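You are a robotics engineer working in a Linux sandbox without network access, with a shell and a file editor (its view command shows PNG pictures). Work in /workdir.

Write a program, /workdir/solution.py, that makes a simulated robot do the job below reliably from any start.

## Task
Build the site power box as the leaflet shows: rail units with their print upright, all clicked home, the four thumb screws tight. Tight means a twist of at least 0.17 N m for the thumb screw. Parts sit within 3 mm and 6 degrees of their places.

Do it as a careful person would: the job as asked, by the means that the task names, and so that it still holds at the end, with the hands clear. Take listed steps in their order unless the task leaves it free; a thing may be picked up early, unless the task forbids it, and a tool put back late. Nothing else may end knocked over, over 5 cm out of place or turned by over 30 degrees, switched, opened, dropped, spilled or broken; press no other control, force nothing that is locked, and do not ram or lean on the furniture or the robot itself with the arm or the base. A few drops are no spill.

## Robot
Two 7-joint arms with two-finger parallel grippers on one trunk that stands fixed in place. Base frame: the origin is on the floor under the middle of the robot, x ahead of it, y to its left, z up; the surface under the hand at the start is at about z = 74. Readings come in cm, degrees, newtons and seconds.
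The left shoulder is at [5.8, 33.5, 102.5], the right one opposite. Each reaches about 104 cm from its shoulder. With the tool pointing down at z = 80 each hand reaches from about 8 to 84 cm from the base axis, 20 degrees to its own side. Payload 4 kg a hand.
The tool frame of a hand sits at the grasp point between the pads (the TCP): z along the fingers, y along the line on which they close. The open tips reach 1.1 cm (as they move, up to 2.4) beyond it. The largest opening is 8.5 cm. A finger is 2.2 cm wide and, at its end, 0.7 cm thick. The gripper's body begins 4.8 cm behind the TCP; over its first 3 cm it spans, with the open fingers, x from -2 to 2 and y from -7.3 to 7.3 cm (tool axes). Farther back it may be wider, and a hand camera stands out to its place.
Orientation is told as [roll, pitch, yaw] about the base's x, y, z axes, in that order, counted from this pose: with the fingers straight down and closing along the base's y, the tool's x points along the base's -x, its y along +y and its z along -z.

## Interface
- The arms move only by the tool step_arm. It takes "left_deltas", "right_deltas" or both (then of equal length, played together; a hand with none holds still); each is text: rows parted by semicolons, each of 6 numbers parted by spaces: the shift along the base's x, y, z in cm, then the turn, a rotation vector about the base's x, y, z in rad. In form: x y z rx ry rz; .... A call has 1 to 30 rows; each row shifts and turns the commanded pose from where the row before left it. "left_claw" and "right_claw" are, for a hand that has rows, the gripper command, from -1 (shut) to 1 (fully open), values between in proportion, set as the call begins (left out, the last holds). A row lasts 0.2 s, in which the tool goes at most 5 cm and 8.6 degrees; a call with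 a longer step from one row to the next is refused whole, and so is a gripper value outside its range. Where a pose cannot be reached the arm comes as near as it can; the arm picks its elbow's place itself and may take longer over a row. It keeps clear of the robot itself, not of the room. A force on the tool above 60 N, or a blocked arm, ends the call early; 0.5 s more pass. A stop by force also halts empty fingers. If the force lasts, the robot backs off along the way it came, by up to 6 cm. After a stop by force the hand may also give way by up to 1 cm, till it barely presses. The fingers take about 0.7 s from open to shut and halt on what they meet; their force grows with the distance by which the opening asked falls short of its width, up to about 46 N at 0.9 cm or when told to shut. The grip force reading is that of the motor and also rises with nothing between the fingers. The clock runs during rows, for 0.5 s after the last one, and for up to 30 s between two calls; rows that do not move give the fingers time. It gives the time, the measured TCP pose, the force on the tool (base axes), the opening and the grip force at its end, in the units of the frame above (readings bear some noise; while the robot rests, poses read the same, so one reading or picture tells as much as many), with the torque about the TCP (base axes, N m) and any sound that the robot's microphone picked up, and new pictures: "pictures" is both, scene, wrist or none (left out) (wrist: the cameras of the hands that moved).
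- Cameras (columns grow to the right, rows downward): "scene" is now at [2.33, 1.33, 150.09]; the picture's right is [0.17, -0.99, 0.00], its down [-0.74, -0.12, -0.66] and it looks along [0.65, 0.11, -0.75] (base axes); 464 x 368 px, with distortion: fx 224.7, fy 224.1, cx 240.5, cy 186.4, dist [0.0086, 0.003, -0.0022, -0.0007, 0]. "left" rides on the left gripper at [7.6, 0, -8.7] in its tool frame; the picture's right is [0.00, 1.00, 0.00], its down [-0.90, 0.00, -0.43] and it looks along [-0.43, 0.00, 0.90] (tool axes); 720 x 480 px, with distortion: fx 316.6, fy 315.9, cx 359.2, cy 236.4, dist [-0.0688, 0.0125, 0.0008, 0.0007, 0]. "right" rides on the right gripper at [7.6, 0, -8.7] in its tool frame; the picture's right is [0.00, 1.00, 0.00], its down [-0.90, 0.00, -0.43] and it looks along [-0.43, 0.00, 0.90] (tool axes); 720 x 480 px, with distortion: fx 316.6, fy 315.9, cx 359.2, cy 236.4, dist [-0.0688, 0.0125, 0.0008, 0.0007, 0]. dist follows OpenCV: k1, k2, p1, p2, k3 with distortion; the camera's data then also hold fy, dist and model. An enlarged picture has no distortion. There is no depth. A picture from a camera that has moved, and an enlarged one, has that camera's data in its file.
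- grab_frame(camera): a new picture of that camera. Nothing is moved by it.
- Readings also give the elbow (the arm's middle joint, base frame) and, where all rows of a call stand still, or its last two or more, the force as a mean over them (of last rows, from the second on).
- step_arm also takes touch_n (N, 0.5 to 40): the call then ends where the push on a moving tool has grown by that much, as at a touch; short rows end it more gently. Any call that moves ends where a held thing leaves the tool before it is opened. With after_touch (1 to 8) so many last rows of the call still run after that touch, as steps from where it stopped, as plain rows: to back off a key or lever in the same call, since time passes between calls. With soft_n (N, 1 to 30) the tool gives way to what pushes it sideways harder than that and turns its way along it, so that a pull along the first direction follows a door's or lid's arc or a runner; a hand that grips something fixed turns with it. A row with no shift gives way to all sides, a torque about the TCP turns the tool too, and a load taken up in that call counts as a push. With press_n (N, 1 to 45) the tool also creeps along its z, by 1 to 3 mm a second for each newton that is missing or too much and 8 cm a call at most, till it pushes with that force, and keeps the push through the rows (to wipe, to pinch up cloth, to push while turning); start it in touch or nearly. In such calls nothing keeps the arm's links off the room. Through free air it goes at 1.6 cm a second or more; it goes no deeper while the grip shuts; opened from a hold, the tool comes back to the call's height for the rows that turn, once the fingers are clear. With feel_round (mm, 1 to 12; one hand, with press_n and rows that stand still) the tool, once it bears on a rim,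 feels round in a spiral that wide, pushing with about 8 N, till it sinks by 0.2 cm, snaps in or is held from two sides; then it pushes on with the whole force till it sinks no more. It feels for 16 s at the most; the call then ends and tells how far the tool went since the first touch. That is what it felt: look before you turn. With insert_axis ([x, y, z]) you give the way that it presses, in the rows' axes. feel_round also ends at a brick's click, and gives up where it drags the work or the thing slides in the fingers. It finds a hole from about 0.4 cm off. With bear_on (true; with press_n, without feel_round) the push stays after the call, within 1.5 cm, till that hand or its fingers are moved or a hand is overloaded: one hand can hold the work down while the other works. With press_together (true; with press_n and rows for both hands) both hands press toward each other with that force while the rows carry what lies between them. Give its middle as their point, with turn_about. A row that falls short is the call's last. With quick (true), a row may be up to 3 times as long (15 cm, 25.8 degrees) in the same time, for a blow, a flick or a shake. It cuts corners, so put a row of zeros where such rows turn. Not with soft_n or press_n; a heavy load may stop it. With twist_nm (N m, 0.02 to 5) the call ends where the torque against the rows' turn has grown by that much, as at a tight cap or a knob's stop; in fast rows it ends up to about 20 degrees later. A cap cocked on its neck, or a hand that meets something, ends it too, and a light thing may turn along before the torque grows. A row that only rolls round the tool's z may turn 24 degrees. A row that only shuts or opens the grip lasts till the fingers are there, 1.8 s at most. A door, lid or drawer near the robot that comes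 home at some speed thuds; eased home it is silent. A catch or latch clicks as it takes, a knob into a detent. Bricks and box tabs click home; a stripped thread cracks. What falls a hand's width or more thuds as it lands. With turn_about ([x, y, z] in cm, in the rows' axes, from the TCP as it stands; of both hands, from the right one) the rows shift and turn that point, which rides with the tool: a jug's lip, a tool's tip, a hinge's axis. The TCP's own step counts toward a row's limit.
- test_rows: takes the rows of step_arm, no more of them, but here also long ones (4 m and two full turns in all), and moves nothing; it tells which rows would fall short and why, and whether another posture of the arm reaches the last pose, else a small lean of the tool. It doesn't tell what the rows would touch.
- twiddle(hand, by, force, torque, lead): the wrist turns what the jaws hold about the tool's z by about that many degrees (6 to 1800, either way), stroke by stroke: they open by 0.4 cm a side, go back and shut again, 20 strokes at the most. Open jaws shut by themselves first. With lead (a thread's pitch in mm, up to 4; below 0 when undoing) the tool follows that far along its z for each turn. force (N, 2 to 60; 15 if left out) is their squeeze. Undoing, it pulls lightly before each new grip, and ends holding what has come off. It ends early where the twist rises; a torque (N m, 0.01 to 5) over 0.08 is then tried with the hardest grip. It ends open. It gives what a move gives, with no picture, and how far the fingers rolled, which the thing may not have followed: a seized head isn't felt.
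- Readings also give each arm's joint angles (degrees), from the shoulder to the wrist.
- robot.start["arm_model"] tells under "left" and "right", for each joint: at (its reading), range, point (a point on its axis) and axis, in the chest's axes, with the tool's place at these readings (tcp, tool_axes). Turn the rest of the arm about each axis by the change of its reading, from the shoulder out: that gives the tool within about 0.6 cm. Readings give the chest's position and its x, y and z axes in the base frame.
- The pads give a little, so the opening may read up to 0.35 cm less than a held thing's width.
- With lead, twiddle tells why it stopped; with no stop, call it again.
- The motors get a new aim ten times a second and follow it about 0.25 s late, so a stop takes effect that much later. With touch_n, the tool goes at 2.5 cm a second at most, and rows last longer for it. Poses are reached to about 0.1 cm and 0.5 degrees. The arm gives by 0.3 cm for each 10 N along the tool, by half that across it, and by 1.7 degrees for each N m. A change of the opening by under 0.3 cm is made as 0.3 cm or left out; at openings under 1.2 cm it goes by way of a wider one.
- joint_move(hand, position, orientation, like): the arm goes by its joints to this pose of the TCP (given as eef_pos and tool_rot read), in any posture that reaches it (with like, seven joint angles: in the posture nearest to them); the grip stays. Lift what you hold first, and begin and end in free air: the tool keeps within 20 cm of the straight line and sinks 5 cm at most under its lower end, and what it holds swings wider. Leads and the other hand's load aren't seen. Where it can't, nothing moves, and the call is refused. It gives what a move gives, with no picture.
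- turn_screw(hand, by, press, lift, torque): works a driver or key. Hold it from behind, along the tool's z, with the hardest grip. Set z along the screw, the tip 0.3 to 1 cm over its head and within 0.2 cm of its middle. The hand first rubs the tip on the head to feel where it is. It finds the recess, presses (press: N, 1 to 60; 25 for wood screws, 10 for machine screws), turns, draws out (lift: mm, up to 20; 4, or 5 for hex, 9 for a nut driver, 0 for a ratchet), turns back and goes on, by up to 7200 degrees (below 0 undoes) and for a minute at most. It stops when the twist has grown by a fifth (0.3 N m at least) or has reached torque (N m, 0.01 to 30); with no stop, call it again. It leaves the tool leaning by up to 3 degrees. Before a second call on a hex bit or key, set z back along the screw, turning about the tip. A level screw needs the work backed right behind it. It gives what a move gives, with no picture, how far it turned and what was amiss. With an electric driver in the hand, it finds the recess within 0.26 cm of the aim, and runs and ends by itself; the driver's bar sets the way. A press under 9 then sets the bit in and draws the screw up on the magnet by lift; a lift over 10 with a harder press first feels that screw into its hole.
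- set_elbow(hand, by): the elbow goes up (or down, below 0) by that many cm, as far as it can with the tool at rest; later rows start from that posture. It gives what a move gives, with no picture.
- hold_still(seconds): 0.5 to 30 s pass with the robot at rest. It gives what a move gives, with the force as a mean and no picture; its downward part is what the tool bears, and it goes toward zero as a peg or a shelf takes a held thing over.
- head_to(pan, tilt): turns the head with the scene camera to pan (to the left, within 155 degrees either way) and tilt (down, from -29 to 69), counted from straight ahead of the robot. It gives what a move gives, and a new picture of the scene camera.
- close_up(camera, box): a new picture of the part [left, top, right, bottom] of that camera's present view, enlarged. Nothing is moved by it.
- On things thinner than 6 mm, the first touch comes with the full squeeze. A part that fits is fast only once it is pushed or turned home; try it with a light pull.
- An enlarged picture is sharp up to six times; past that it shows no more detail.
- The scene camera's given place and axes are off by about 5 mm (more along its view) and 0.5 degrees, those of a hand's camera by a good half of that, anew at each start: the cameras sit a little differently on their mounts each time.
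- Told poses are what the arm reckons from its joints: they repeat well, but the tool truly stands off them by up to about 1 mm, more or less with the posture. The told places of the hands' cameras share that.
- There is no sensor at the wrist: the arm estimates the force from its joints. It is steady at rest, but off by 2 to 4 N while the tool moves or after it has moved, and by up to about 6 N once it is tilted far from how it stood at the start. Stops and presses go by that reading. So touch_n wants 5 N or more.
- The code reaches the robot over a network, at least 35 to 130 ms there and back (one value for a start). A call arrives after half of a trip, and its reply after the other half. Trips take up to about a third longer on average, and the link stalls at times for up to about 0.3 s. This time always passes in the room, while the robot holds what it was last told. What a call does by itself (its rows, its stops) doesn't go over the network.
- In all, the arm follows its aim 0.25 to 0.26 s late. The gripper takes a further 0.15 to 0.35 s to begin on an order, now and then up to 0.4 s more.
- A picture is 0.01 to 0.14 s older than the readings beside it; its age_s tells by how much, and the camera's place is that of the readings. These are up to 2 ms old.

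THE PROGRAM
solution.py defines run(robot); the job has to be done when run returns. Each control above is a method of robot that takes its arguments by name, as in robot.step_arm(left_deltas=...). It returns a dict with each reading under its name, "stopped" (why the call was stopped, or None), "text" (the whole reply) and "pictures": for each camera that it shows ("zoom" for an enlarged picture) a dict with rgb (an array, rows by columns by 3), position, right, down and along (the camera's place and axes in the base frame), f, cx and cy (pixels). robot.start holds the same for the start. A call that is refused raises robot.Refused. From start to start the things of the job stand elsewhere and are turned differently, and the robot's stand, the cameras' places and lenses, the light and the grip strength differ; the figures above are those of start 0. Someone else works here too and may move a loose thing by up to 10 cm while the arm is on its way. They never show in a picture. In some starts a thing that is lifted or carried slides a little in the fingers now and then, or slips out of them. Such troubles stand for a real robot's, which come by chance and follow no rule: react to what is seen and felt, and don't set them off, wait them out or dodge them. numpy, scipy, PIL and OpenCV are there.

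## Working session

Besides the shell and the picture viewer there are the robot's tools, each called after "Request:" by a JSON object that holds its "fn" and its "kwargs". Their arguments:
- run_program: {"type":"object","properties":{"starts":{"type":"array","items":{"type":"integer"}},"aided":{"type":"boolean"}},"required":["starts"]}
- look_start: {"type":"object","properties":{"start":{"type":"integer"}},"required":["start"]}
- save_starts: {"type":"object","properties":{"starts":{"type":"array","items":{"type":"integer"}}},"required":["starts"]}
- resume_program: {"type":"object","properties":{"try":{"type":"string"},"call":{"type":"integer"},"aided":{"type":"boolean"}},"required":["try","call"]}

Start 0 reads:
time_s: 0.0
left_eef_pos: [41.0, 20.8, 109.35]
left_tool_rot: [-0.1, -0.1, 0.1]
left_wrist_force: [0.0, 0.0, 0.0]
left_ft_torque: [0.0, 0.0, 0.0]
left_finger_gap: 8.52
left_grasp_force: 0.1
left_joint angles: [-27.0, 15.7, -60.2, 87.7, 13.6, 84.4, 146.3]
left_elbow: [15.31, 38.7, 143.09]
right_eef_pos: [52.0, -15.82, 100.97]
right_tool_rot: [0.0, 0.0, -0.1]
right_wrist_force: [0.0, 0.0, 0.0]
right_ft_torque: [0.0, 0.0, 0.0]
right_finger_gap: 8.52
right_grasp_force: 0.0
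right_joint angles: [-2.7, 31.8, -39.5, 77.7, 20.1, 77.6, 143.1]
right_elbow: [27.8, -34.69, 138.48]
chest position: [0.0, 0.01, 102.48]
chest axes: [[1.0, 0.0004, 0.0], [-0.0004, 1.0, 0.0], [0.0, 0.0, 1.0]]
head pan, tilt: [9.5, 48.8]
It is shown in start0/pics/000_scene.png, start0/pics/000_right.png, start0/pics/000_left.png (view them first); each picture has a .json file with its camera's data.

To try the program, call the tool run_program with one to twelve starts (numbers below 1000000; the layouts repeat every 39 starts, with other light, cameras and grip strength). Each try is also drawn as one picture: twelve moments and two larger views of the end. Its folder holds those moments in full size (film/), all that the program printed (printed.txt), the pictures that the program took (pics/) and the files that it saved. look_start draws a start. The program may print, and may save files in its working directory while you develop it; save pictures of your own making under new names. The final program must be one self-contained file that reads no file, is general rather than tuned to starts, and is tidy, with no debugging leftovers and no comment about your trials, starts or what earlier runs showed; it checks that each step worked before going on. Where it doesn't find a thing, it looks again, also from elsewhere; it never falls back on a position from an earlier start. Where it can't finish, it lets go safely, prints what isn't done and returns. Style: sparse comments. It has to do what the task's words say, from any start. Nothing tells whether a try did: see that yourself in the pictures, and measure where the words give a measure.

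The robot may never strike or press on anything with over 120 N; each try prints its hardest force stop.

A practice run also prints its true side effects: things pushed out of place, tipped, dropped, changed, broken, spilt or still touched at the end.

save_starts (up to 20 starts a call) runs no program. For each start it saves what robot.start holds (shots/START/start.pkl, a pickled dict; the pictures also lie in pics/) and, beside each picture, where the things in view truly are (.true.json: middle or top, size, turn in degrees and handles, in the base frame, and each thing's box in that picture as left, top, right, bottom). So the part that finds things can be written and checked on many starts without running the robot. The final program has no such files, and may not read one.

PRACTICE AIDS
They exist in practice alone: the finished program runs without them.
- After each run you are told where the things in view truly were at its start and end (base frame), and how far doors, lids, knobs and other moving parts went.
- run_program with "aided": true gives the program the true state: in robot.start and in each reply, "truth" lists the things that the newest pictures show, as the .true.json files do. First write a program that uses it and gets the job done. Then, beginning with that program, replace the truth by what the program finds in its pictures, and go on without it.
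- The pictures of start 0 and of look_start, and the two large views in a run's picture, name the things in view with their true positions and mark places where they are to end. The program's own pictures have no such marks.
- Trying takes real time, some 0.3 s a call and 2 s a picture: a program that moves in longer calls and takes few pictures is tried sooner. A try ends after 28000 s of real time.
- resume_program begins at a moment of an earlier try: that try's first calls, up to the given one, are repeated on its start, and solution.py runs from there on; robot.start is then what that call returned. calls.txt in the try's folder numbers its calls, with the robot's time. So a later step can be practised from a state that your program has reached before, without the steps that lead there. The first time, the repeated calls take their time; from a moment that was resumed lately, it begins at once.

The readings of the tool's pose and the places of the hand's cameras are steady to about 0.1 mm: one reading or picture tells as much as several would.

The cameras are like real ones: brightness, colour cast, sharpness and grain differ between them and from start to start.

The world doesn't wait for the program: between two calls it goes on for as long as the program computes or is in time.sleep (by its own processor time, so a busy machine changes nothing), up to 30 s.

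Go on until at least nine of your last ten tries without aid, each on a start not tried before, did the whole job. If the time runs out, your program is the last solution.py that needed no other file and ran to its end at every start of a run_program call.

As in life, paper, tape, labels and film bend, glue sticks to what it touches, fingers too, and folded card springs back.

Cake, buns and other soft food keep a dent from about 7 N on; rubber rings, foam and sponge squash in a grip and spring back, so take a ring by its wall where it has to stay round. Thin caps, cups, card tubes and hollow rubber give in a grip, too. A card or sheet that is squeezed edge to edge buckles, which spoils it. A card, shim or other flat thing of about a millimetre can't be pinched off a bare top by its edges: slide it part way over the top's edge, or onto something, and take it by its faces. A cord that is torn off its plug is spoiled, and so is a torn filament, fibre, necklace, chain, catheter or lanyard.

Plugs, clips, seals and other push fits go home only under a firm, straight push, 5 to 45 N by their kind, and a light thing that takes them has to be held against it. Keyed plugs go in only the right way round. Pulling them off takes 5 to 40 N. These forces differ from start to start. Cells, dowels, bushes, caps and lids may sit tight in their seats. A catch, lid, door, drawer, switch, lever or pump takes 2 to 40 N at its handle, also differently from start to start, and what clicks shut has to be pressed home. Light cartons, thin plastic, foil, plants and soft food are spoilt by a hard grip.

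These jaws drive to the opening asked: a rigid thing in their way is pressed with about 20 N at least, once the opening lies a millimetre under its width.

```bash
cd /workdir && ls -laR . | head -50 && cat start0/pics/*.json
```

```text
.:
total 16
drwxr-xr-x  4 agent agent 4096 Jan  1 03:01 .
drwxr-xr-x 22 root  root  4096 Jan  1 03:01 ..
drwxr-xr-x  2 agent agent 4096 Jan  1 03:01 pics
drwxr-xr-x  3 agent agent 4096 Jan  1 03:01 start0

./pics:
total 8
drwxr-xr-x 2 agent agent 4096 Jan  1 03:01 .
drwxr-xr-x 4 agent agent 4096 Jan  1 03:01 ..

./start0:
total 12
drwxr-xr-x 3 agent agent 4096 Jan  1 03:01 .
drwxr-xr-x 4 agent agent 4096 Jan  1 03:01 ..
drwxr-xr-x 2 agent agent 4096 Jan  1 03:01 pics

./start0/pics:
total 1124
drwxr-xr-x 2 agent agent   4096 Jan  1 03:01 .
drwxr-xr-x 3 agent agent   4096 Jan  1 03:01 ..
-rw-r--r-- 1 agent agent    272 Jan  1  1970 000_left.json
-rw-r--r-- 1 agent agent 431948 Jan  1  1970 000_left.png
-rw-r--r-- 1 agent agent    270 Jan  1  1970 000_right.json
-rw-r--r-- 1 agent agent 414569 Jan  1  1970 000_right.png
-rw-r--r-- 1 agent agent    272 Jan  1  1970 000_scene.json
-rw-r--r-- 1 agent agent 277666 Jan  1  1970 000_scene.png
{"position": [33.37, 20.86, 117.97], "right": [-0.0004, 1.0, -0.0002], "down": [0.9022, 0.0004, 0.4315], "along": [0.4315, 0.0001, -0.9022], "f": 316.6, "cx": 359.2, "cy": 236.4, "fy": 315.9, "dist": [-0.0688, 0.0125, 0.0008, 0.0007, 0], "model": "radial", "age_s": 0.053}{"position": [44.37, -15.72, 109.6], "right": [0.0026, 1.0, 0.0004], "down": [0.903, -0.0025, 0.4296], "along": [0.4296, -0.0008, -0.903], "f": 316.6, "cx": 359.2, "cy": 236.4, "fy": 315.9, "dist": [-0.0688, 0.0125, 0.0008, 0.0007, 0], "model": "radial", "age_s": 0.027}{"position": [2.33, 1.33, 150.09], "right": [0.1659, -0.9861, 0.0], "down":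 [-0.7415, -0.1248, -0.6593], "along": [0.6501, 0.1094, -0.7519], "f": 224.7, "cx": 240.5, "cy": 186.4, "fy": 224.1, "dist": [0.0086, 0.003, -0.0022, -0.0007, 0], "model": "radial", "age_s": 0.026}
```

View /workdir/start0/pics/000_scene.png

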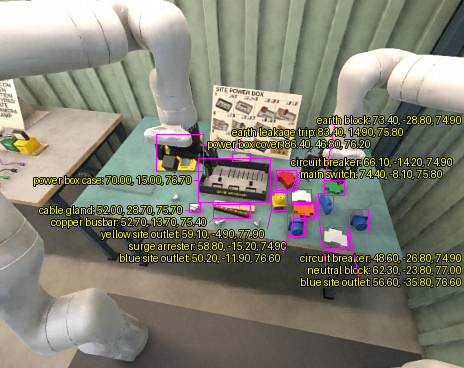

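View /workdir/start0/pics/000_right.png

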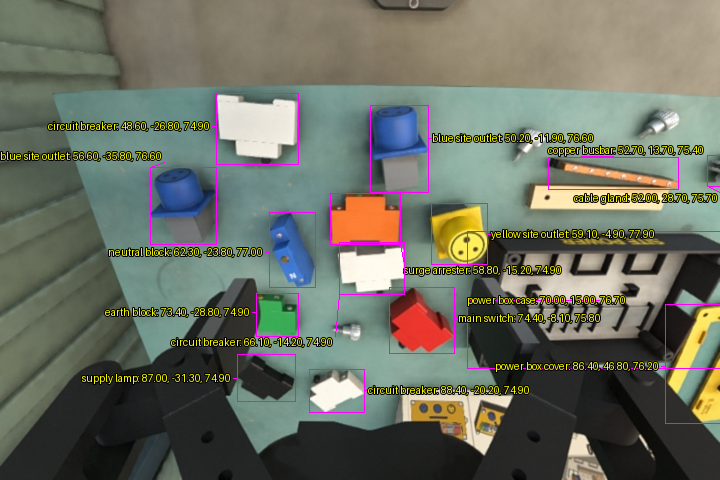

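View /workdir/start0/pics/000_left.png

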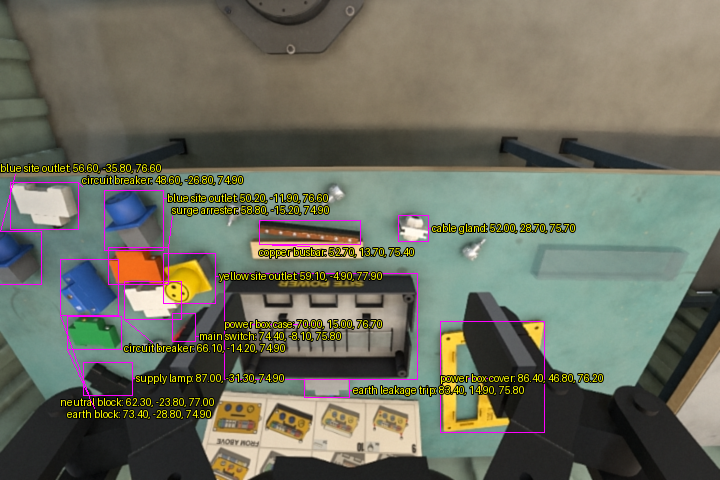

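Request:
{"fn": "save_starts", "kwargs": {"starts": [0,1,2,3,4,5,6,7,8,9,10,11,12,13,14,15,16,17,18,19]}}

```text
shots/0: start.pkl, pics/000_scene.true.json, pics/000_right.true.json, pics/000_left.true.json
shots/1: start.pkl, pics/000_scene.true.json, pics/000_right.true.json, pics/000_left.true.json
shots/2: start.pkl, pics/000_scene.true.json, pics/000_right.true.json, pics/000_left.true.json
shots/3: start.pkl, pics/000_scene.true.json, pics/000_right.true.json, pics/000_left.true.json
shots/4: start.pkl, pics/000_scene.true.json, pics/000_right.true.json, pics/000_left.true.json
shots/5: start.pkl, pics/000_scene.true.json, pics/000_right.true.json, pics/000_left.true.json
shots/6: start.pkl, pics/000_scene.true.json, pics/000_right.true.json, pics/000_left.true.json
shots/7: start.pkl, pics/000_scene.true.json, pics/000_right.true.json, pics/000_left.true.json
shots/8: start.pkl, pics/000_scene.true.json, pics/000_right.true.json, pics/000_left.true.json
shots/9: start.pkl, pics/000_scene.true.json, pics/000_right.true.json, pics/000_left.true.json
shots/10: start.pkl, pics/000_scene.true.json, pics/000_right.true.json, pics/000_left.true.json
shots/11: start.pkl, pics/000_scene.true.json, pics/000_right.true.json, pics/000_left.true.json
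shots/12: start.pkl, pics/000_scene.true.json, pics/000_right.true.json, pics/000_left.true.json
shots/13: start.pkl, pics/000_scene.true.json, pics/000_right.true.json, pics/000_left.true.json
shots/14: start.pkl, pics/000_scene.true.json, pics/000_right.true.json, pics/000_left.true.json
shots/15: start.pkl, pics/000_scene.true.json, pics/000_right.true.json, pics/000_left.true.json
shots/16: start.pkl, pics/000_scene.true.json, pics/000_right.true.json, pics/000_left.true.json
shots/17: start.pkl, pics/000_scene.true.json, pics/000_right.true.json, pics/000_left.true.json
shots/18: start.pkl, pics/000_scene.true.json, pics/000_right.true.json, pics/000_left.true.json
shots/19: start.pkl, pics/000_scene.true.json, pics/000_right.true.json, pics/000_left.true.json
```

```bash
cd /workdir && nproc && free -g && python3 -c "import sys,numpy,scipy,cv2,PIL;print(sys.version,numpy.__version__,scipy.__version__,cv2.__version__,PIL.__version__)"; pip list 2>/dev/null | head -80; which gcc g++ cc
```

```text
2
               total        used        free      shared  buff/cache   available
Mem:               3           0           3           0           0           3
Swap:              0           0           0
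3.13.15 (main, Aug  5 2026, 12:25:43) [GCC 15.3.0] 2.3.5 1.16.1 4.12.0 12.3.0which: no gcc in (/usr/local/sbin:/usr/local/bin:/usr/sbin:/usr/bin:/sbin:/bin)
which: no g++ in (/usr/local/sbin:/usr/local/bin:/usr/sbin:/usr/bin:/sbin:/bin)
which: no cc in (/usr/local/sbin:/usr/local/bin:/usr/sbin:/usr/bin:/sbin:/bin)
```

Request:
{"fn": "save_starts", "kwargs": {"starts": [20,21,22,23,24,25,26,27,28,29,30,31,32,33,34,35,36,37,38]}}

```text
shots/20: start.pkl, pics/000_scene.true.json, pics/000_right.true.json, pics/000_left.true.json
shots/21: start.pkl, pics/000_scene.true.json, pics/000_right.true.json, pics/000_left.true.json
shots/22: start.pkl, pics/000_scene.true.json, pics/000_right.true.json, pics/000_left.true.json
shots/23: start.pkl, pics/000_scene.true.json, pics/000_right.true.json, pics/000_left.true.json
shots/24: start.pkl, pics/000_scene.true.json, pics/000_right.true.json, pics/000_left.true.json
shots/25: start.pkl, pics/000_scene.true.json, pics/000_right.true.json, pics/000_left.true.json
shots/26: start.pkl, pics/000_scene.true.json, pics/000_right.true.json, pics/000_left.true.json
shots/27: start.pkl, pics/000_scene.true.json, pics/000_right.true.json, pics/000_left.true.json
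shots/28: start.pkl, pics/000_scene.true.json, pics/000_right.true.json, pics/000_left.true.json
shots/29: start.pkl, pics/000_scene.true.json, pics/000_right.true.json, pics/000_left.true.json
shots/30: start.pkl, pics/000_scene.true.json, pics/000_right.true.json, pics/000_left.true.json
shots/31: start.pkl, pics/000_scene.true.json, pics/000_right.true.json, pics/000_left.true.json
shots/32: start.pkl, pics/000_scene.true.json, pics/000_right.true.json, pics/000_left.true.json
shots/33: start.pkl, pics/000_scene.true.json, pics/000_right.true.json, pics/000_left.true.json
shots/34: start.pkl, pics/000_scene.true.json, pics/000_right.true.json, pics/000_left.true.json
shots/35: start.pkl, pics/000_scene.true.json, pics/000_right.true.json, pics/000_left.true.json
shots/36: start.pkl, pics/000_scene.true.json, pics/000_right.true.json, pics/000_left.true.json
shots/37: start.pkl, pics/000_scene.true.json, pics/000_right.true.json, pics/000_left.true.json
shots/38: start.pkl, pics/000_scene.true.json, pics/000_right.true.json, pics/000_left.true.json
```

```bash
cd /workdir && ls shots/0 shots/0/pics && cat shots/0/pics/000_scene.true.json && echo && python3 -c "
import pickle
d=pickle.load(open('shots/0/start.pkl','rb'))
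for k,v in d.items():
    if k!='pictures': print(k, v)
print({k:{a:(b if a!='rgb' else b.shape) for a,b in v.items()} for k,v in d['pictures'].items()})
"
```

```text
shots/0:
pics
start.pkl

shots/0/pics:
000_left.json
000_left.png
000_left.true.json
000_right.json
000_right.png
000_right.true.json
000_scene.json
000_scene.png
000_scene.true.json
{"time_s": 0.0, "things": [{"name": "power box case", "centre": [70.0, 15.0, 76.7], "size": [29.0, 18.4, 5.4], "yaw": -90.0, "tilt": 0, "foot_top_z": [74.0, 79.4], "box": [198, 158, 270, 202]}, {"name": "copper busbar", "centre": [52.7, 13.7, 75.4], "size": [15.0, 1.0, 2.8], "yaw": 83.0, "tilt": 0, "foot_top_z": [74.0, 76.8], "box": [213, 204, 250, 218]}, {"name": "cable gland", "centre": [52.0, 28.7, 75.7], "size": [3.4, 3.8, 3.4], "yaw": 169.0, "tilt": 0, "foot_top_z": [74.0, 77.4], "box": [189, 203, 200, 212]}, {"name": "power box cover", "centre": [86.4, 46.8, 76.2], "size": [29.0, 18.4, 4.3], "yaw": -172.0, "tilt": 0, "foot_top_z": [74.0, 78.3], "box": [156, 134, 203, 171]}, {"name": "main switch", "centre": [74.4, -8.1, 75.8], "size": [3.6, 8.0, 6.8], "yaw": -46.0, "tilt": 90, "foot_top_z": [74.0, 77.6], "box": [276, 170, 296, 190]}, {"name": "earth leakage trip", "centre": [83.4, 14.9, 75.8], "size": [3.6, 8.0, 6.8], "yaw": 1.0, "tilt": 90, "foot_top_z": [74.0, 77.6], "box": [232, 153, 250, 161]}, {"name": "surge arrester", "centre": [58.8, -15.2, 74.9], "size": [1.8, 8.0, 6.0], "yaw": -180.0, "tilt": 90, "foot_top_z": [74.0, 75.8], "box": [293, 202, 314, 218]}, {"name": "supply lamp", "centre": [87.0, -31.3, 74.9], "size": [1.8, 8.0, 6.0], "yaw": -43.0, "tilt": 90, "foot_top_z": [74.0, 75.8]}, {"name": "circuit breaker", "centre": [66.1, -14.2, 74.9], "size": [1.8, 8.0, 6.8], "yaw": 6.0, "tilt": 90, "foot_top_z": [74.0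, 75.8], "box": [291, 189, 311, 204]}, {"name": "circuit breaker", "centre": [48.6, -26.8, 74.9], "size": [1.8, 8.0, 6.8], "yaw": -5.0, "tilt": 90, "foot_top_z": [74.0, 75.8], "box": [323, 227, 348, 248]}, {"name": "circuit breaker", "centre": [88.4, -20.2, 74.9], "size": [1.8, 8.0, 6.8], "yaw": -143.0, "tilt": 90, "foot_top_z": [74.0, 75.8]}, {"name": "neutral block", "centre": [62.3, -23.8, 77.0], "size": [1.8, 8.0, 6.0], "yaw": -72.0, "tilt": 0, "foot_top_z": [74.0, 80.0], "box": [318, 193, 333, 215]}, {"name": "earth block", "centre": [73.4, -28.8, 74.9], "size": [1.8, 8.0, 6.0], "yaw": 176.0, "tilt": 90, "foot_top_z": [74.0, 75.8], "box": [324, 180, 344, 195]}, {"name": "yellow site outlet", "centre": [59.1, -4.9, 77.9], "size": [5.4, 5.4, 7.8], "yaw": -75.0, "tilt": 0, "foot_top_z": [74.0, 81.8], "box": [271, 192, 287, 210]}, {"name": "blue site outlet", "centre": [50.2, -11.9, 76.6], "size": [5.4, 5.4, 7.8], "yaw": 9.0, "tilt": 80, "foot_top_z": [73.3, 80.0], "box": [287, 213, 304, 236]}, {"name": "blue site outlet", "centre": [56.6, -35.8, 76.6], "size": [5.4, 5.4, 7.8], "yaw": 2.0, "tilt": 80, "foot_top_z": [73.3, 80.0], "box": [349, 209, 368, 231]}]}
stopped None
text time_s: 0.0
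left_eef_pos: [41.0, 20.8, 109.35]
left_tool_rot: [-0.1, -0.1, 0.1]
left_wrist_force: [0.0, 0.0, 0.0]
left_ft_torque: [0.0, 0.0, 0.0]
left_finger_gap: 8.52
left_grasp_force: 0.1
left_joint angles: [-27.0, 15.7, -60.2, 87.7, 13.6, 84.4, 146.3]
left_elbow: [15.31, 38.7, 143.09]
right_eef_pos: [52.0, -15.82, 100.97]
right_tool_rot: [0.0, 0.0, -0.1]
right_wrist_force: [0.0, 0.0, 0.0]
right_ft_torque: [0.0, 0.0, 0.0]
right_finger_gap: 8.52
right_grasp_force: 0.0
right_joint angles: [-2.7, 31.8, -39.5, 77.7, 20.1, 77.6, 143.1]
right_elbow: [27.8, -34.69, 138.48]
chest position: [0.0, 0.01, 102.48]
chest axes: [[1.0, 0.0004, 0.0], [-0.0004, 1.0, 0.0], [0.0, 0.0, 1.0]]
head pan, tilt: [9.5, 48.8]
time_s 0.0
left_eef_pos [41.0, 20.8, 109.35]
left_tool_rot [-0.1, -0.1, 0.1]
left_wrist_force [0.0, 0.0, 0.0]
left_ft_torque [0.0, 0.0, 0.0]
left_finger_gap 8.52
left_grasp_force 0.1
left_joint angles [-27.0, 15.7, -60.2, 87.7, 13.6, 84.4, 146.3]
left_elbow [15.31, 38.7, 143.09]
right_eef_pos [52.0, -15.82, 100.97]
right_tool_rot [0.0, 0.0, -0.1]
right_wrist_force [0.0, 0.0, 0.0]
right_ft_torque [0.0, 0.0, 0.0]
right_finger_gap 8.52
right_grasp_force 0.0
right_joint angles [-2.7, 31.8, -39.5, 77.7, 20.1, 77.6, 143.1]
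right_elbow [27.8, -34.69, 138.48]
chest position [0.0, 0.01, 102.48]
chest axes [[1.0, 0.0004, 0.0], [-0.0004, 1.0, 0.0], [0.0, 0.0, 1.0]]
head pan, tilt [9.5, 48.8]
arm_model {'left': {'at': [-26.99, 15.69, -60.2, 87.69, 13.63, 84.44, 146.34], 'range': [[-175.0, 175.0], [-126.0, 126.0], [-175.0, 175.0], [2.0, 145.0], [-175.0, 175.0], [-117.0, 117.0], [-175.0, 175.0]], 'point': [[6.0, 33.0, -12.84], [5.76, 33.48, 0.0], [10.54, 36.63, 20.25], [15.28, 38.69, 40.66], [32.23, 26.68, 38.82], [41.0, 20.84, 37.81], [41.01, 20.81, 21.06]], 'axis': [[0.0, 0.0, -1.0], [-0.4538, 0.8911, 0.0], [0.241, 0.1227, 0.9627], [0.5189, 0.822, -0.2347], [0.8292, -0.5507, -0.0955], [0.5532, 0.833, 0.0], [0.0013, -0.0009, -1.0]], 'slides': [False, False, False, False, False, False, False], 'tcp': [41.03, 20.79, 6.86], 'tool_axes': [[-1.0, -0.0012, -0.0012], [-0.0012, 1.0, -0.0009], [0.0013, -0.0009, -1.0]]}, 'right': {'at': [-2.75, 31.78, -39.51, 77.66, 20.06, 77.62, 143.14], 'range': [[-175.0, 175.0], [-126.0, 126.0], [-175.0, 175.0], [2.0, 145.0], [-175.0, 175.0], [-117.0, 117.0], [-175.0, 175.0]], 'point': [[6.0, -33.0, -12.84], [5.97, -33.54, 0.0], [17.01, -34.71, 17.88], [27.76, -34.73, 35.98], [43.74, -22.04, 31.71], [52.02, -15.83, 29.43], [51.99, -15.82, 12.68]], 'axis': [[0.0, 0.0, 1.0], [0.0479, 0.9989, 0.0], [-0.526, 0.0253, -0.8501], [-0.5032, 0.7966, 0.335], [-0.7822, -0.5846, 0.2152], [-0.5986, 0.801, 0.0002], [0.0008, 0.0004, 1.0]], 'slides': [False, False, False, False, False, False, False], 'tcp': [51.98, -15.83, -1.52], 'tool_axes': [[-1.0, 0.0015, 0.0008], [0.0015, 1.0, -0.0004], [-0.0008, -0.0004, -1.0]]}}
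{'scene': {'position': array([  2.33,   1.33, 150.09]), 'right': array([ 0.1659, -0.9861,  0.    ]), 'down': array([-0.7415, -0.1248, -0.6593]), 'along': array([ 0.6501,  0.1094, -0.7519]), 'f': 224.7, 'cx': 240.5, 'cy': 186.4, 'fy': 224.1, 'dist': array([ 0.0086,  0.003 , -0.0022, -0.0007,  0.    ]), 'model': 'radial', 'age_s': 0.026, 'rgb': (368, 464, 3)}, 'right': {'position': array([ 44.37, -15.72, 109.6 ]), 'right': array([2.6e-03, 1.0e+00, 4.0e-04]), 'down': array([ 0.903 , -0.0025,  0.4296]), 'along': array([ 4.296e-01, -8.000e-04, -9.030e-01]), 'f': 316.6, 'cx': 359.2, 'cy': 236.4, 'fy': 315.9, 'dist': array([-0.0688,  0.0125,  0.0008,  0.0007,  0.    ]), 'model': 'radial', 'age_s': 0.027, 'rgb': (480, 720, 3)}, 'left': {'position': array([ 33.37,  20.86, 117.97]), 'right': array([-4.e-04,  1.e+00, -2.e-04]), 'down': array([9.022e-01, 4.000e-04, 4.315e-01]), 'along': array([ 4.315e-01,  1.000e-04, -9.022e-01]), 'f': 316.6, 'cx': 359.2, 'cy': 236.4, 'fy': 315.9, 'dist': array([-0.0688,  0.0125,  0.0008,  0.0007,  0.    ]), 'model': 'radial', 'age_s': 0.053, 'rgb': (480, 720, 3)}}
```

```bash
cd /workdir && mkdir -p my && cat > my/summ.py <<'E'
import json,pickle,glob,collections
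for s in range(39):
    d=pickle.load(open(f'shots/{s}/start.pkl','rb'))
    th={}
    for c in ['scene','left','right']:
        for t in json.load(open(f'shots/{s}/pics/000_{c}.true.json'))['things']:
            th[(t['name'],tuple(t['centre']))]=t
    case=[t for t in th.values() if t['name']=='power box case']
    cov=[t for t in th.values() if t['name']=='power box cover']
    f=lambda l:[(t['centre'],t['yaw'],t['tilt']) for t in l]
    print(s,len(th),'case',f(case),'cover',f(cov),'chest',d['chest position'])
E
python3 my/summ.py; python3 - <<'E'
import json,collections
c=collections.defaultdict(collections.Counter)
for s in range(39):
    th={}
    for cam in ['scene','left','right']:
        for t in json.load(open(f'/workdir/shots/{s}/pics/000_{cam}.true.json'))['things']:
            th[(t['name'],tuple(t['centre']))]=t
    for t in th.values(): c[t['name'],tuple(t['size'])][t['tilt']]+=1
for k,v in sorted(c.items()): print(k,dict(v))
E
```

```text
0 16 case [([70.0, 15.0, 76.7], -90.0, 0)] cover [([86.4, 46.8, 76.2], -172.0, 0)] chest [0.0, 0.01, 102.48]
1 16 case [([58.5, 6.5, 76.7], -93.0, 0)] cover [([70.5, 50.6, 76.2], -100.0, 0)] chest [0.0, -0.01, 102.49]
2 16 case [([55.9, -3.2, 76.7], -89.0, 0)] cover [([65.1, 34.9, 76.2], -161.0, 0)] chest [0.01, 0.0, 102.48]
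3 16 case [([62.7, 13.6, 76.7], -90.0, 0)] cover [([64.5, 49.9, 76.2], 83.0, 0)] chest [-0.0, -0.01, 102.5]
4 16 case [([65.0, 15.0, 76.7], -90.0, 0)] cover [([67.1, 54.5, 76.2], -101.0, 0)] chest [-0.02, 0.01, 102.48]
5 16 case [([65.0, 10.0, 76.7], -90.0, 0)] cover [([73.7, 51.6, 76.2], -167.0, 0)] chest [-0.0, -0.0, 102.48]
6 16 case [([64.4, -2.7, 76.7], -89.0, 0)] cover [([68.3, 33.2, 76.2], -104.0, 0)] chest [0.0, -0.01, 102.5]
7 16 case [([56.7, -3.0, 76.7], -85.0, 0)] cover [([58.7, 31.0, 76.2], 3.0, 0)] chest [-0.01, -0.01, 102.49]
8 16 case [([54.3, 15.2, 76.7], -90.0, 0)] cover [([68.8, 58.4, 76.2], 143.0, 0)] chest [0.02, 0.0, 102.48]
9 16 case [([61.1, 9.8, 76.7], -89.0, 0)] cover [([63.2, 41.5, 76.2], -88.0, 0)] chest [0.0, -0.0, 102.48]
10 16 case [([60.1, 1.6, 76.7], 91.0, 0)] cover [([58.2, 41.7, 76.2], 87.0, 0)] chest [-0.0, -0.01, 102.48]
11 16 case [([60.0, -5.0, 76.7], -90.0, 0)] cover [([65.2, 33.1, 76.2], -88.0, 0)] chest [-0.0, 0.01, 102.47]
12 16 case [([64.9, -8.4, 76.7], -90.0, 0)] cover [([78.4, 31.8, 76.2], -4.0, 0)] chest [0.0, -0.01, 102.48]
13 16 case [([60.0, 10.0, 76.7], -90.0, 0)] cover [([72.1, 44.4, 76.2], -172.0, 0)] chest [-0.0, 0.0, 102.48]
14 16 case [([49.7, 11.8, 76.7], 90.0, 0)] cover [([51.7, 47.4, 76.2], -94.0, 0)] chest [0.01, 0.01, 102.48]
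15 16 case [([55.0, 10.0, 76.7], -90.0, 0)] cover [([64.8, 45.6, 76.2], -161.0, 0)] chest [0.01, -0.01, 102.48]
16 16 case [([59.0, 23.1, 76.7], 68.0, 0)] cover [([61.8, 57.8, 76.2], 35.0, 0)] chest [0.0, -0.01, 102.47]
17 16 case [([65.0, 0.0, 76.7], -90.0, 0)] cover [([82.1, 35.7, 76.2], -9.0, 0)] chest [0.0, -0.0, 102.49]
18 16 case [([60.0, 5.0, 76.7], -90.0, 0)] cover [([73.7, 44.8, 76.2], 109.0, 0)] chest [0.01, 0.0, 102.49]
19 16 case [([53.0, 6.0, 76.7], -95.0, 0)] cover [([60.1, 39.5, 76.2], -7.0, 0)] chest [0.0, 0.02, 102.47]
20 16 case [([65.7, 11.1, 76.7], -88.0, 0)] cover [([72.2, 47.6, 76.2], 91.0, 0)] chest [-0.01, 0.01, 102.49]
21 16 case [([58.5, -6.4, 76.7], 88.0, 0)] cover [([53.5, 28.8, 76.2], -98.0, 0)] chest [0.01, -0.01, 102.48]
22 16 case [([53.4, -1.1, 76.7], -86.0, 0)] cover [([65.8, 33.3, 76.2], -95.0, 0)] chest [0.0, 0.02, 102.49]
23 16 case [([69.0, 12.3, 76.7], -78.0, 0)] cover [([76.6, 54.6, 76.2], -80.0, 0)] chest [-0.02, 0.01, 102.49]
24 16 case [([55.0, 0.0, 76.7], -90.0, 0)] cover [([58.5, 31.0, 76.2], -90.0, 0)] chest [-0.02, 0.0, 102.48]
25 16 case [([55.0, 5.0, 76.7], -90.0, 0)] cover [([54.3, 48.2, 76.2], 89.0, 0)] chest [-0.01, -0.0, 102.47]
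26 16 case [([54.5, 5.4, 76.7], -89.0, 0)] cover [([65.3, 48.1, 76.2], -171.0, 0)] chest [-0.01, -0.0, 102.48]
27 16 case [([57.9, 7.7, 76.7], 171.0, 0)] cover [([63.8, 39.9, 76.2], -49.0, 0)] chest [-0.02, -0.0, 102.47]
28 16 case [([49.7, 17.0, 76.7], -90.0, 0)] cover [([65.8, 54.7, 76.2], 166.0, 0)] chest [0.03, 0.01, 102.49]
29 16 case [([50.0, 5.0, 76.7], -90.0, 0)] cover [([53.9, 38.9, 76.2], 89.0, 0)] chest [-0.01, -0.02, 102.49]
30 16 case [([63.4, -2.6, 76.7], -90.0, 0)] cover [([77.7, 34.1, 76.2], -14.0, 0)] chest [-0.0, 0.01, 102.47]
31 16 case [([65.0, 10.0, 76.7], -90.0, 0)] cover [([69.3, 46.6, 76.2], 67.0, 0)] chest [-0.0, -0.01, 102.46]
32 16 case [([61.0, 16.5, 76.7], -81.0, 0)] cover [([60.3, 55.0, 76.2], 80.0, 0)] chest [-0.01, -0.01, 102.47]
33 16 case [([60.0, 10.0, 76.7], -90.0, 0)] cover [([73.9, 48.8, 76.2], -24.0, 0)] chest [0.01, -0.01, 102.47]
34 16 case [([55.0, 0.0, 76.7], -90.0, 0)] cover [([58.7, 37.7, 76.2], -87.0, 0)] chest [-0.01, -0.0, 102.49]
35 16 case [([65.0, 0.0, 76.7], -90.0, 0)] cover [([68.7, 38.3, 76.2], -95.0, 0)] chest [0.0, -0.01, 102.49]
36 16 case [([61.3, 5.0, 76.7], -90.0, 0)] cover [([69.3, 43.2, 76.2], -111.0, 0)] chest [-0.01, -0.01, 102.45]
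37 16 case [([68.5, 8.5, 76.7], -92.0, 0)] cover [([81.2, 48.3, 76.2], 160.0, 0)] chest [0.0, 0.02, 102.47]
38 16 case [([70.0, -5.0, 76.7], -90.0, 0)] cover [([77.3, 29.3, 76.2], -95.0, 0)] chest [-0.0, 0.01, 102.5]
('blue site outlet', (5.4, 5.4, 7.8)) {80: 70, 0: 5, 88: 1, 82: 1, 77: 1}
('cable gland', (3.4, 3.8, 3.4)) {0: 39}
('circuit breaker', (1.8, 8.0, 6.8)) {90: 97, 0: 20}
('copper busbar', (15.0, 1.0, 2.8)) {0: 39}
('earth block', (1.8, 8.0, 6.0)) {90: 37, 0: 2}
('earth leakage trip', (3.6, 8.0, 6.8)) {90: 36, 0: 3}
('main switch', (3.6, 8.0, 6.8)) {90: 33, 0: 6}
('neutral block', (1.8, 8.0, 6.0)) {0: 3, 90: 36}
('power box case', (29.0, 18.4, 5.4)) {0: 39}
('power box cover', (29.0, 18.4, 4.3)) {0: 39}
('supply lamp', (1.8, 8.0, 6.0)) {90: 37, 0: 2}
('surge arrester', (1.8, 8.0, 6.0)) {90: 35, 0: 4}
('yellow site outlet', (5.4, 5.4, 7.8)) {0: 5, 80: 33, 82: 1}
```

```bash
cd /workdir && cat > solution.py <<'E'
import numpy as np
from PIL import Image
def run(robot):
    r=robot.head_to(pan=9.5,tilt=40)
    for i,b in enumerate([[200,100,320,195],[200,100,260,150],[260,100,320,150]]):
        r=robot.close_up(camera='scene',box=b)
        print(r['text'], {k:v for k,v in r['pictures']['zoom'].items() if k!='rgb'}, r['pictures']['zoom']['rgb'].shape)
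    r=robot.joint_move(hand='left',position=[66,15,100],orientation=[0,-45,0])
    print(r['text'])
    r=robot.grab_frame(camera='left')
    print(r['text'])
    r=robot.joint_move(hand='left',position=[66,15,100],orientation=[0,-75,0])
    print(r['text'])
    r=robot.grab_frame(camera='left')
    print(r.keys())
E
```

```text
(no output)
```

Request:
{"fn": "run_program", "kwargs": {"starts": [0], "aided": true}}

```text
start 0: the program ran to its end; ended at 10 s after 8 calls; force stops 0; side effects: none; picture: runs/003_start0/film.png
truly, at the start (base frame, cm): power box case middle [70.0, 15.0, 76.7], turned -90.0 degrees; copper busbar middle [52.7, 13.7, 75.4], turned 83.0 degrees; cable gland middle [52.0, 28.7, 75.7], turned 169.0 degrees; power box cover middle [86.4, 46.8, 76.2], turned -172.0 degrees; main switch middle [74.4, -8.1, 75.8], turned -46.0 degrees; earth leakage trip middle [83.4, 14.9, 75.8], turned 1.0 degrees; surge arrester middle [58.8, -15.2, 74.9], turned -180.0 degrees; supply lamp middle [87.0, -31.3, 74.9], turned -43.0 degrees; circuit breaker middle [66.1, -14.2, 74.9], turned 6.0 degrees; circuit breaker middle [48.6, -26.8, 74.9], turned -5.0 degrees; circuit breaker middle [88.4, -20.2, 74.9], turned -143.0 degrees; neutral block middle [62.3, -23.8, 77.0], turned -72.0 degrees; earth block middle [73.4, -28.8, 74.9], turned 176.0 degrees; yellow site outlet middle [59.1, -4.9, 77.9], turned -75.0 degrees; blue site outlet middle [50.2, -11.9, 76.6], turned 9.0 degrees; blue site outlet middle [56.6, -35.8, 76.6], turned 2.0 degrees
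truly, at the end (base frame, cm): power box case middle [70.0, 15.0, 76.7], turned -90.0 degrees; copper busbar middle [52.7, 13.7, 75.4], turned 83.0 degrees; cable gland middle [52.0, 28.7, 75.7], turned 169.0 degrees; power box cover middle [86.4, 46.8, 76.2], turned -172.0 degrees; main switch middle [74.4, -8.1, 75.8], turned -46.0 degrees; earth leakage trip middle [83.4, 14.9, 75.8], turned 1.0 degrees; surge arrester middle [58.8, -15.2, 74.9], turned -180.0 degrees; supply lamp middle [87.0, -31.3, 74.9], turned -43.0 degrees; circuit breaker middle [66.1, -14.2, 74.9], turned 6.0 degrees; circuit breaker middle [48.6, -26.8, 74.9], turned -5.0 degrees; circuit breaker middle [88.4, -20.2, 74.9], turned -143.0 degrees; neutral block middle [62.3, -23.8, 77.0], turned -72.0 degrees; earth block middle [73.4, -28.8, 74.9], turned 176.0 degrees; yellow site outlet middle [59.1, -4.9, 77.9], turned -75.0 degrees; blue site outlet middle [50.2, -11.9, 76.6], turned 9.0 degrees; blue site outlet middle [56.6, -35.8, 76.6], turned 2.0 degrees
3.87 times; it has an f, cx and cy of its own {'position': array([  3.04,   1.45, 151.37]), 'right': array([ 0.1655, -0.9862,  0.    ]), 'down': array([-0.6345, -0.1065, -0.7656]), 'along': array([ 0.755 ,  0.1267, -0.6433]), 'f': 868.9, 'cx': 156.5, 'cy': 336.9, 'age_s': 0.05} (374, 464, 3)
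7.49 times; it has an f, cx and cy of its own {'position': array([  3.04,   1.45, 151.37]), 'right': array([ 0.1655, -0.9862,  0.    ]), 'down': array([-0.6345, -0.1065, -0.7656]), 'along': array([ 0.755 ,  0.1267, -0.6433]), 'f': 1683.9, 'cx': 310.2, 'cy': 646.3, 'age_s': 0.046} (374, 464, 3)
7.49 times; it has an f, cx and cy of its own {'position': array([  3.04,   1.45, 151.37]), 'right': array([ 0.1655, -0.9862,  0.    ]), 'down': array([-0.6345, -0.1065, -0.7656]), 'along': array([ 0.755 ,  0.1267, -0.6433]), 'f': 1683.9, 'cx': -138.8, 'cy': 646.3, 'age_s': 0.038} (374, 464, 3)
time_s: 5.4
left_eef_pos: [65.98, 15.0, 99.98]
left_tool_rot: [-0.2, -45.2, 0.3]
left_wrist_force: [-0.4, 1.1, 3.2]
left_ft_torque: [-0.13, 0.23, -0.03]
left_finger_gap: 8.52
left_grasp_force: 0.1
left_joint angles: [12.9, 25.3, -17.1, 102.9, 70.9, 26.6, 95.4]
left_elbow: [23.53, 29.6, 140.61]
right_eef_pos: [51.99, -15.84, 100.97]
right_tool_rot: [0.0, 0.0, -0.1]
right_wrist_force: [0.6, -0.4, -0.2]
right_ft_torque: [0.1, 0.08, -0.04]
right_finger_gap: 8.52
right_grasp_force: 0.0
right_joint angles: [-2.7, 31.8, -39.5, 77.7, 20.1, 77.6, 143.2]
right_elbow: [27.8, -34.69, 138.48]
chest position: [0.0, 0.01, 102.48]
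chest axes: [[1.0, 0.0, 0.0], [0.0, 1.0, 0.0], [0.0, 0.0, 1.0]]
head pan, tilt: [9.5, 40.0]
taken
time_s: 9.9
left_eef_pos: [66.01, 15.0, 99.98]
left_tool_rot: [0.8, -74.8, -0.8]
left_wrist_force: [-2.5, 2.0, 5.4]
left_ft_torque: [-0.26, 0.77, -0.1]
left_finger_gap: 8.52
left_grasp_force: 0.0
left_joint angles: [13.6, 36.9, -23.7, 123.7, 140.8, 65.1, 25.7]
left_elbow: [30.52, 27.7, 136.3]
right_eef_pos: [51.99, -15.84, 100.97]
right_tool_rot: [0.0, 0.0, -0.1]
right_wrist_force: [0.8, -0.5, -0.4]
right_ft_torque: [0.1, 0.12, -0.02]
right_finger_gap: 8.52
right_grasp_force: 0.0
right_joint angles: [-2.8, 31.8, -39.5, 77.7, 20.1, 77.6, 143.2]
right_elbow: [27.8, -34.69, 138.48]
chest position: [0.0, 0.01, 102.48]
chest axes: [[1.0, 0.0, 0.0], [0.0, 1.0, 0.0], [0.0, 0.0, 1.0]]
head pan, tilt: [9.5, 40.0]
dict_keys(['stopped', 'text', 'taken', 'truth', 'pictures'])
```

```bash
cd /workdir && ls -R runs/003_start0 && cat runs/003_start0/calls.txt
```

```text
runs/003_start0:
calls.txt
film
film.png
pics
printed.txt
solution.py

runs/003_start0/film:
00_0s.png
01_0s.png
02_1s.png
03_1s.png
04_1s.png
05_1s.png
06_10s.png
07_10s.png
08_10s.png
09_10s.png
10_10s.png
11_10s.png

runs/003_start0/pics:
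000_left.json
000_left.png
000_right.json
000_right.png
000_scene.json
000_scene.png
001_scene.json
001_scene.png
002_zoom.json
002_zoom.png
003_zoom.json
003_zoom.png
004_zoom.json
004_zoom.png
006_left.json
006_left.png
009_left.json
009_left.png
1 1.2 s head_to
2 1.3 s close_up
3 1.5 s close_up
4 1.6 s close_up
5 5.4 s joint_move
6 5.5 s grab_frame
7 9.9 s joint_move
8 10.1 s grab_frame
```

View /workdir/runs/003_start0/film.png

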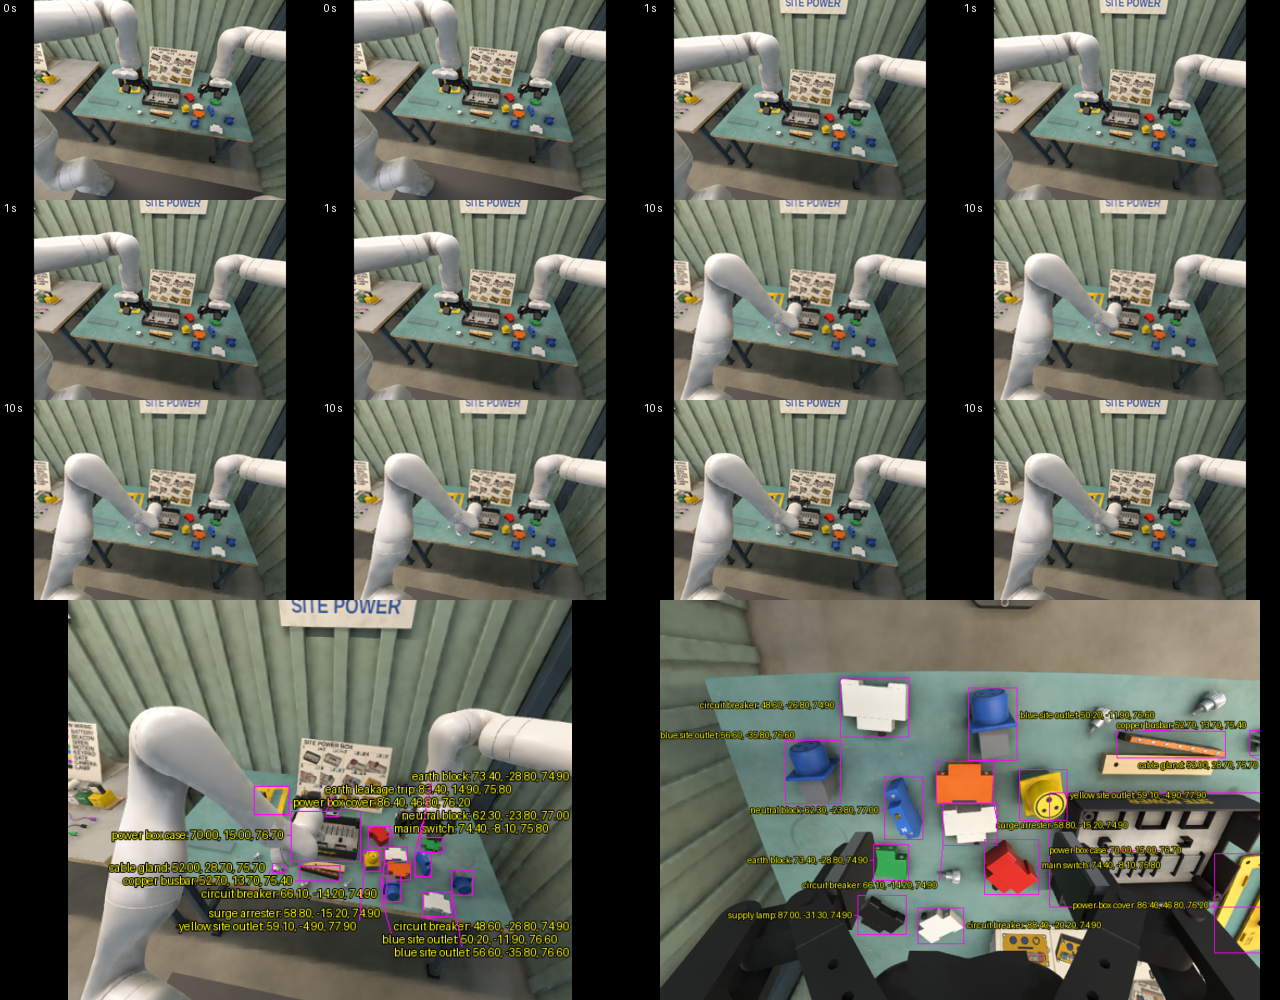

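View /workdir/runs/003_start0/pics/002_zoom.png

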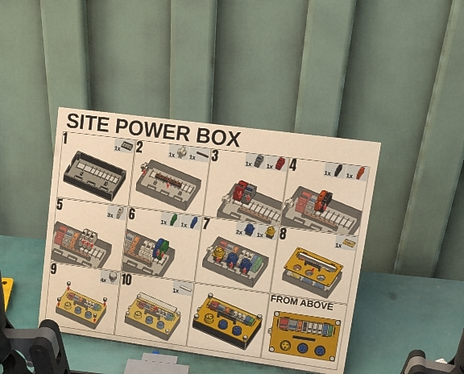

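View /workdir/runs/003_start0/pics/006_left.png

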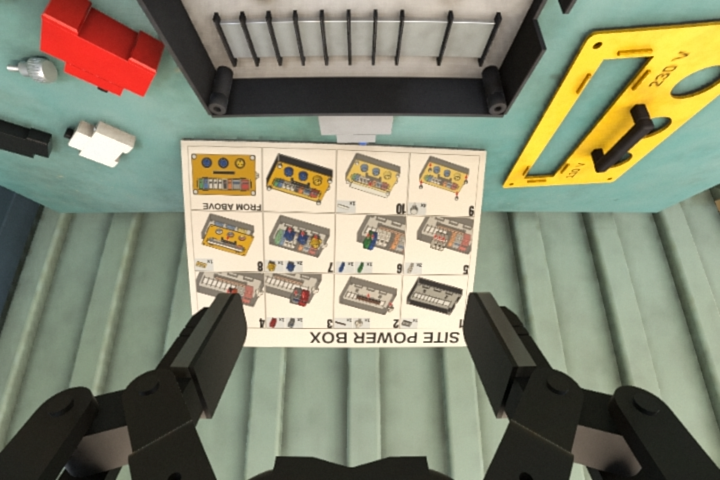

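View /workdir/runs/003_start0/pics/009_left.png

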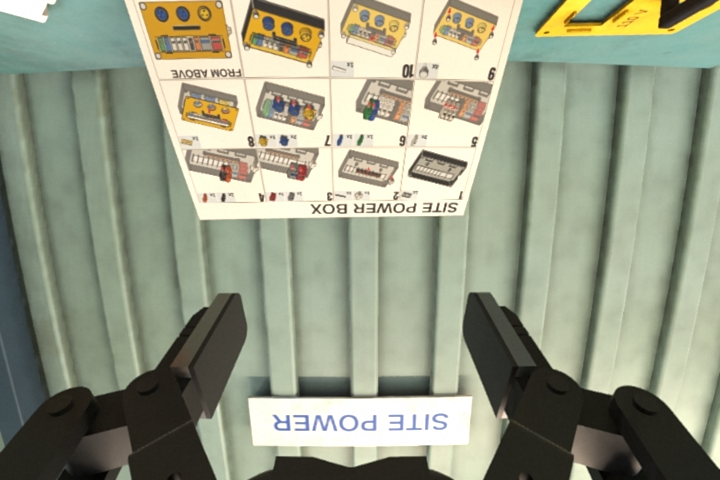

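```bash
cd /workdir && cat > solution.py <<'E'
import numpy as np
from PIL import Image
def run(robot):
    r=robot.joint_move(hand='left',position=[70,15,100],orientation=[0,-50,0])
    r=robot.grab_frame(camera='left')
    Image.fromarray(r['pictures']['left']['rgb']).save('leaf_full.png')
    r=robot.joint_move(hand='left',position=[66,15,100],orientation=[0,-45,0])
    k=0
    for y0,y1 in [(268,335),(208,277),(143,216)]:
        for x0,x1 in [(398,480),(330,412),(258,340),(185,270)]:
            k+=1
            r=robot.close_up(camera='left',box=[x0,y0,x1,y1])
            Image.fromarray(r['pictures']['zoom']['rgb'][::-1,::-1]).save(f'leaf_{k}.png')
    print(r['text'], r['pictures']['zoom']['rgb'].shape)
E
```

```text
(no output)
```

Request:
{"fn": "run_program", "kwargs": {"starts": [0]}}

```text
start 0: the program ran to its end; ended at 9 s after 15 calls; force stops 0; side effects: none; picture: runs/004_start0/film.png
truly, at the start (base frame, cm): power box case middle [70.0, 15.0, 76.7], turned -90.0 degrees; copper busbar middle [52.7, 13.7, 75.4], turned 83.0 degrees; cable gland middle [52.0, 28.7, 75.7], turned 169.0 degrees; power box cover middle [86.4, 46.8, 76.2], turned -172.0 degrees; main switch middle [74.4, -8.1, 75.8], turned -46.0 degrees; earth leakage trip middle [83.4, 14.9, 75.8], turned 1.0 degrees; surge arrester middle [58.8, -15.2, 74.9], turned -180.0 degrees; supply lamp middle [87.0, -31.3, 74.9], turned -43.0 degrees; circuit breaker middle [66.1, -14.2, 74.9], turned 6.0 degrees; circuit breaker middle [48.6, -26.8, 74.9], turned -5.0 degrees; circuit breaker middle [88.4, -20.2, 74.9], turned -143.0 degrees; neutral block middle [62.3, -23.8, 77.0], turned -72.0 degrees; earth block middle [73.4, -28.8, 74.9],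 turned 176.0 degrees; yellow site outlet middle [59.1, -4.9, 77.9], turned -75.0 degrees; blue site outlet middle [50.2, -11.9, 76.6], turned 9.0 degrees; blue site outlet middle [56.6, -35.8, 76.6], turned 2.0 degrees
truly, at the end (base frame, cm): power box case middle [70.0, 15.0, 76.7], turned -90.0 degrees; copper busbar middle [52.7, 13.7, 75.4], turned 83.0 degrees; cable gland middle [52.0, 28.7, 75.7], turned 169.0 degrees; power box cover middle [86.4, 46.8, 76.2], turned -172.0 degrees; main switch middle [74.4, -8.1, 75.8], turned -46.0 degrees; earth leakage trip middle [83.4, 14.9, 75.8], turned 1.0 degrees; surge arrester middle [58.8, -15.2, 74.9], turned -180.0 degrees; supply lamp middle [87.0, -31.3, 74.9], turned -43.0 degrees; circuit breaker middle [66.1, -14.2, 74.9], turned 6.0 degrees; circuit breaker middle [48.6, -26.8, 74.9], turned -5.0 degrees; circuit breaker middle [88.4, -20.2, 74.9], turned -143.0 degrees; neutral block middle [62.3, -23.8, 77.0], turned -72.0 degrees; earth block middle [73.4, -28.8, 74.9], turned 176.0 degrees; yellow site outlet middle [59.1, -4.9, 77.9], turned -75.0 degrees; blue site outlet middle [50.2, -11.9, 76.6], turned 9.0 degrees; blue site outlet middle [56.6, -35.8, 76.6], turned 2.0 degrees
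6.36 times; it has an f, cx and cy of its own (482, 720, 3)
```

```bash
cd /workdir && ls runs/004_start0 && python3 - <<'E'
from PIL import Image
for n,ks in enumerate([(1,2,3,4),(5,6,7,8),(9,10,11,12)]):
    im=Image.new('RGB',(1440,964))
    for i,k in enumerate(ks):
        im.paste(Image.open(f'runs/004_start0/leaf_{k}.png'),((i%2)*720,(i//2)*482))
    im.save(f'my/leaf{n}.png')
E
```

```text
calls.txt
film
film.png
leaf_1.png
leaf_10.png
leaf_11.png
leaf_12.png
leaf_2.png
leaf_3.png
leaf_4.png
leaf_5.png
leaf_6.png
leaf_7.png
leaf_8.png
leaf_9.png
leaf_full.png
pics
printed.txt
solution.py
```

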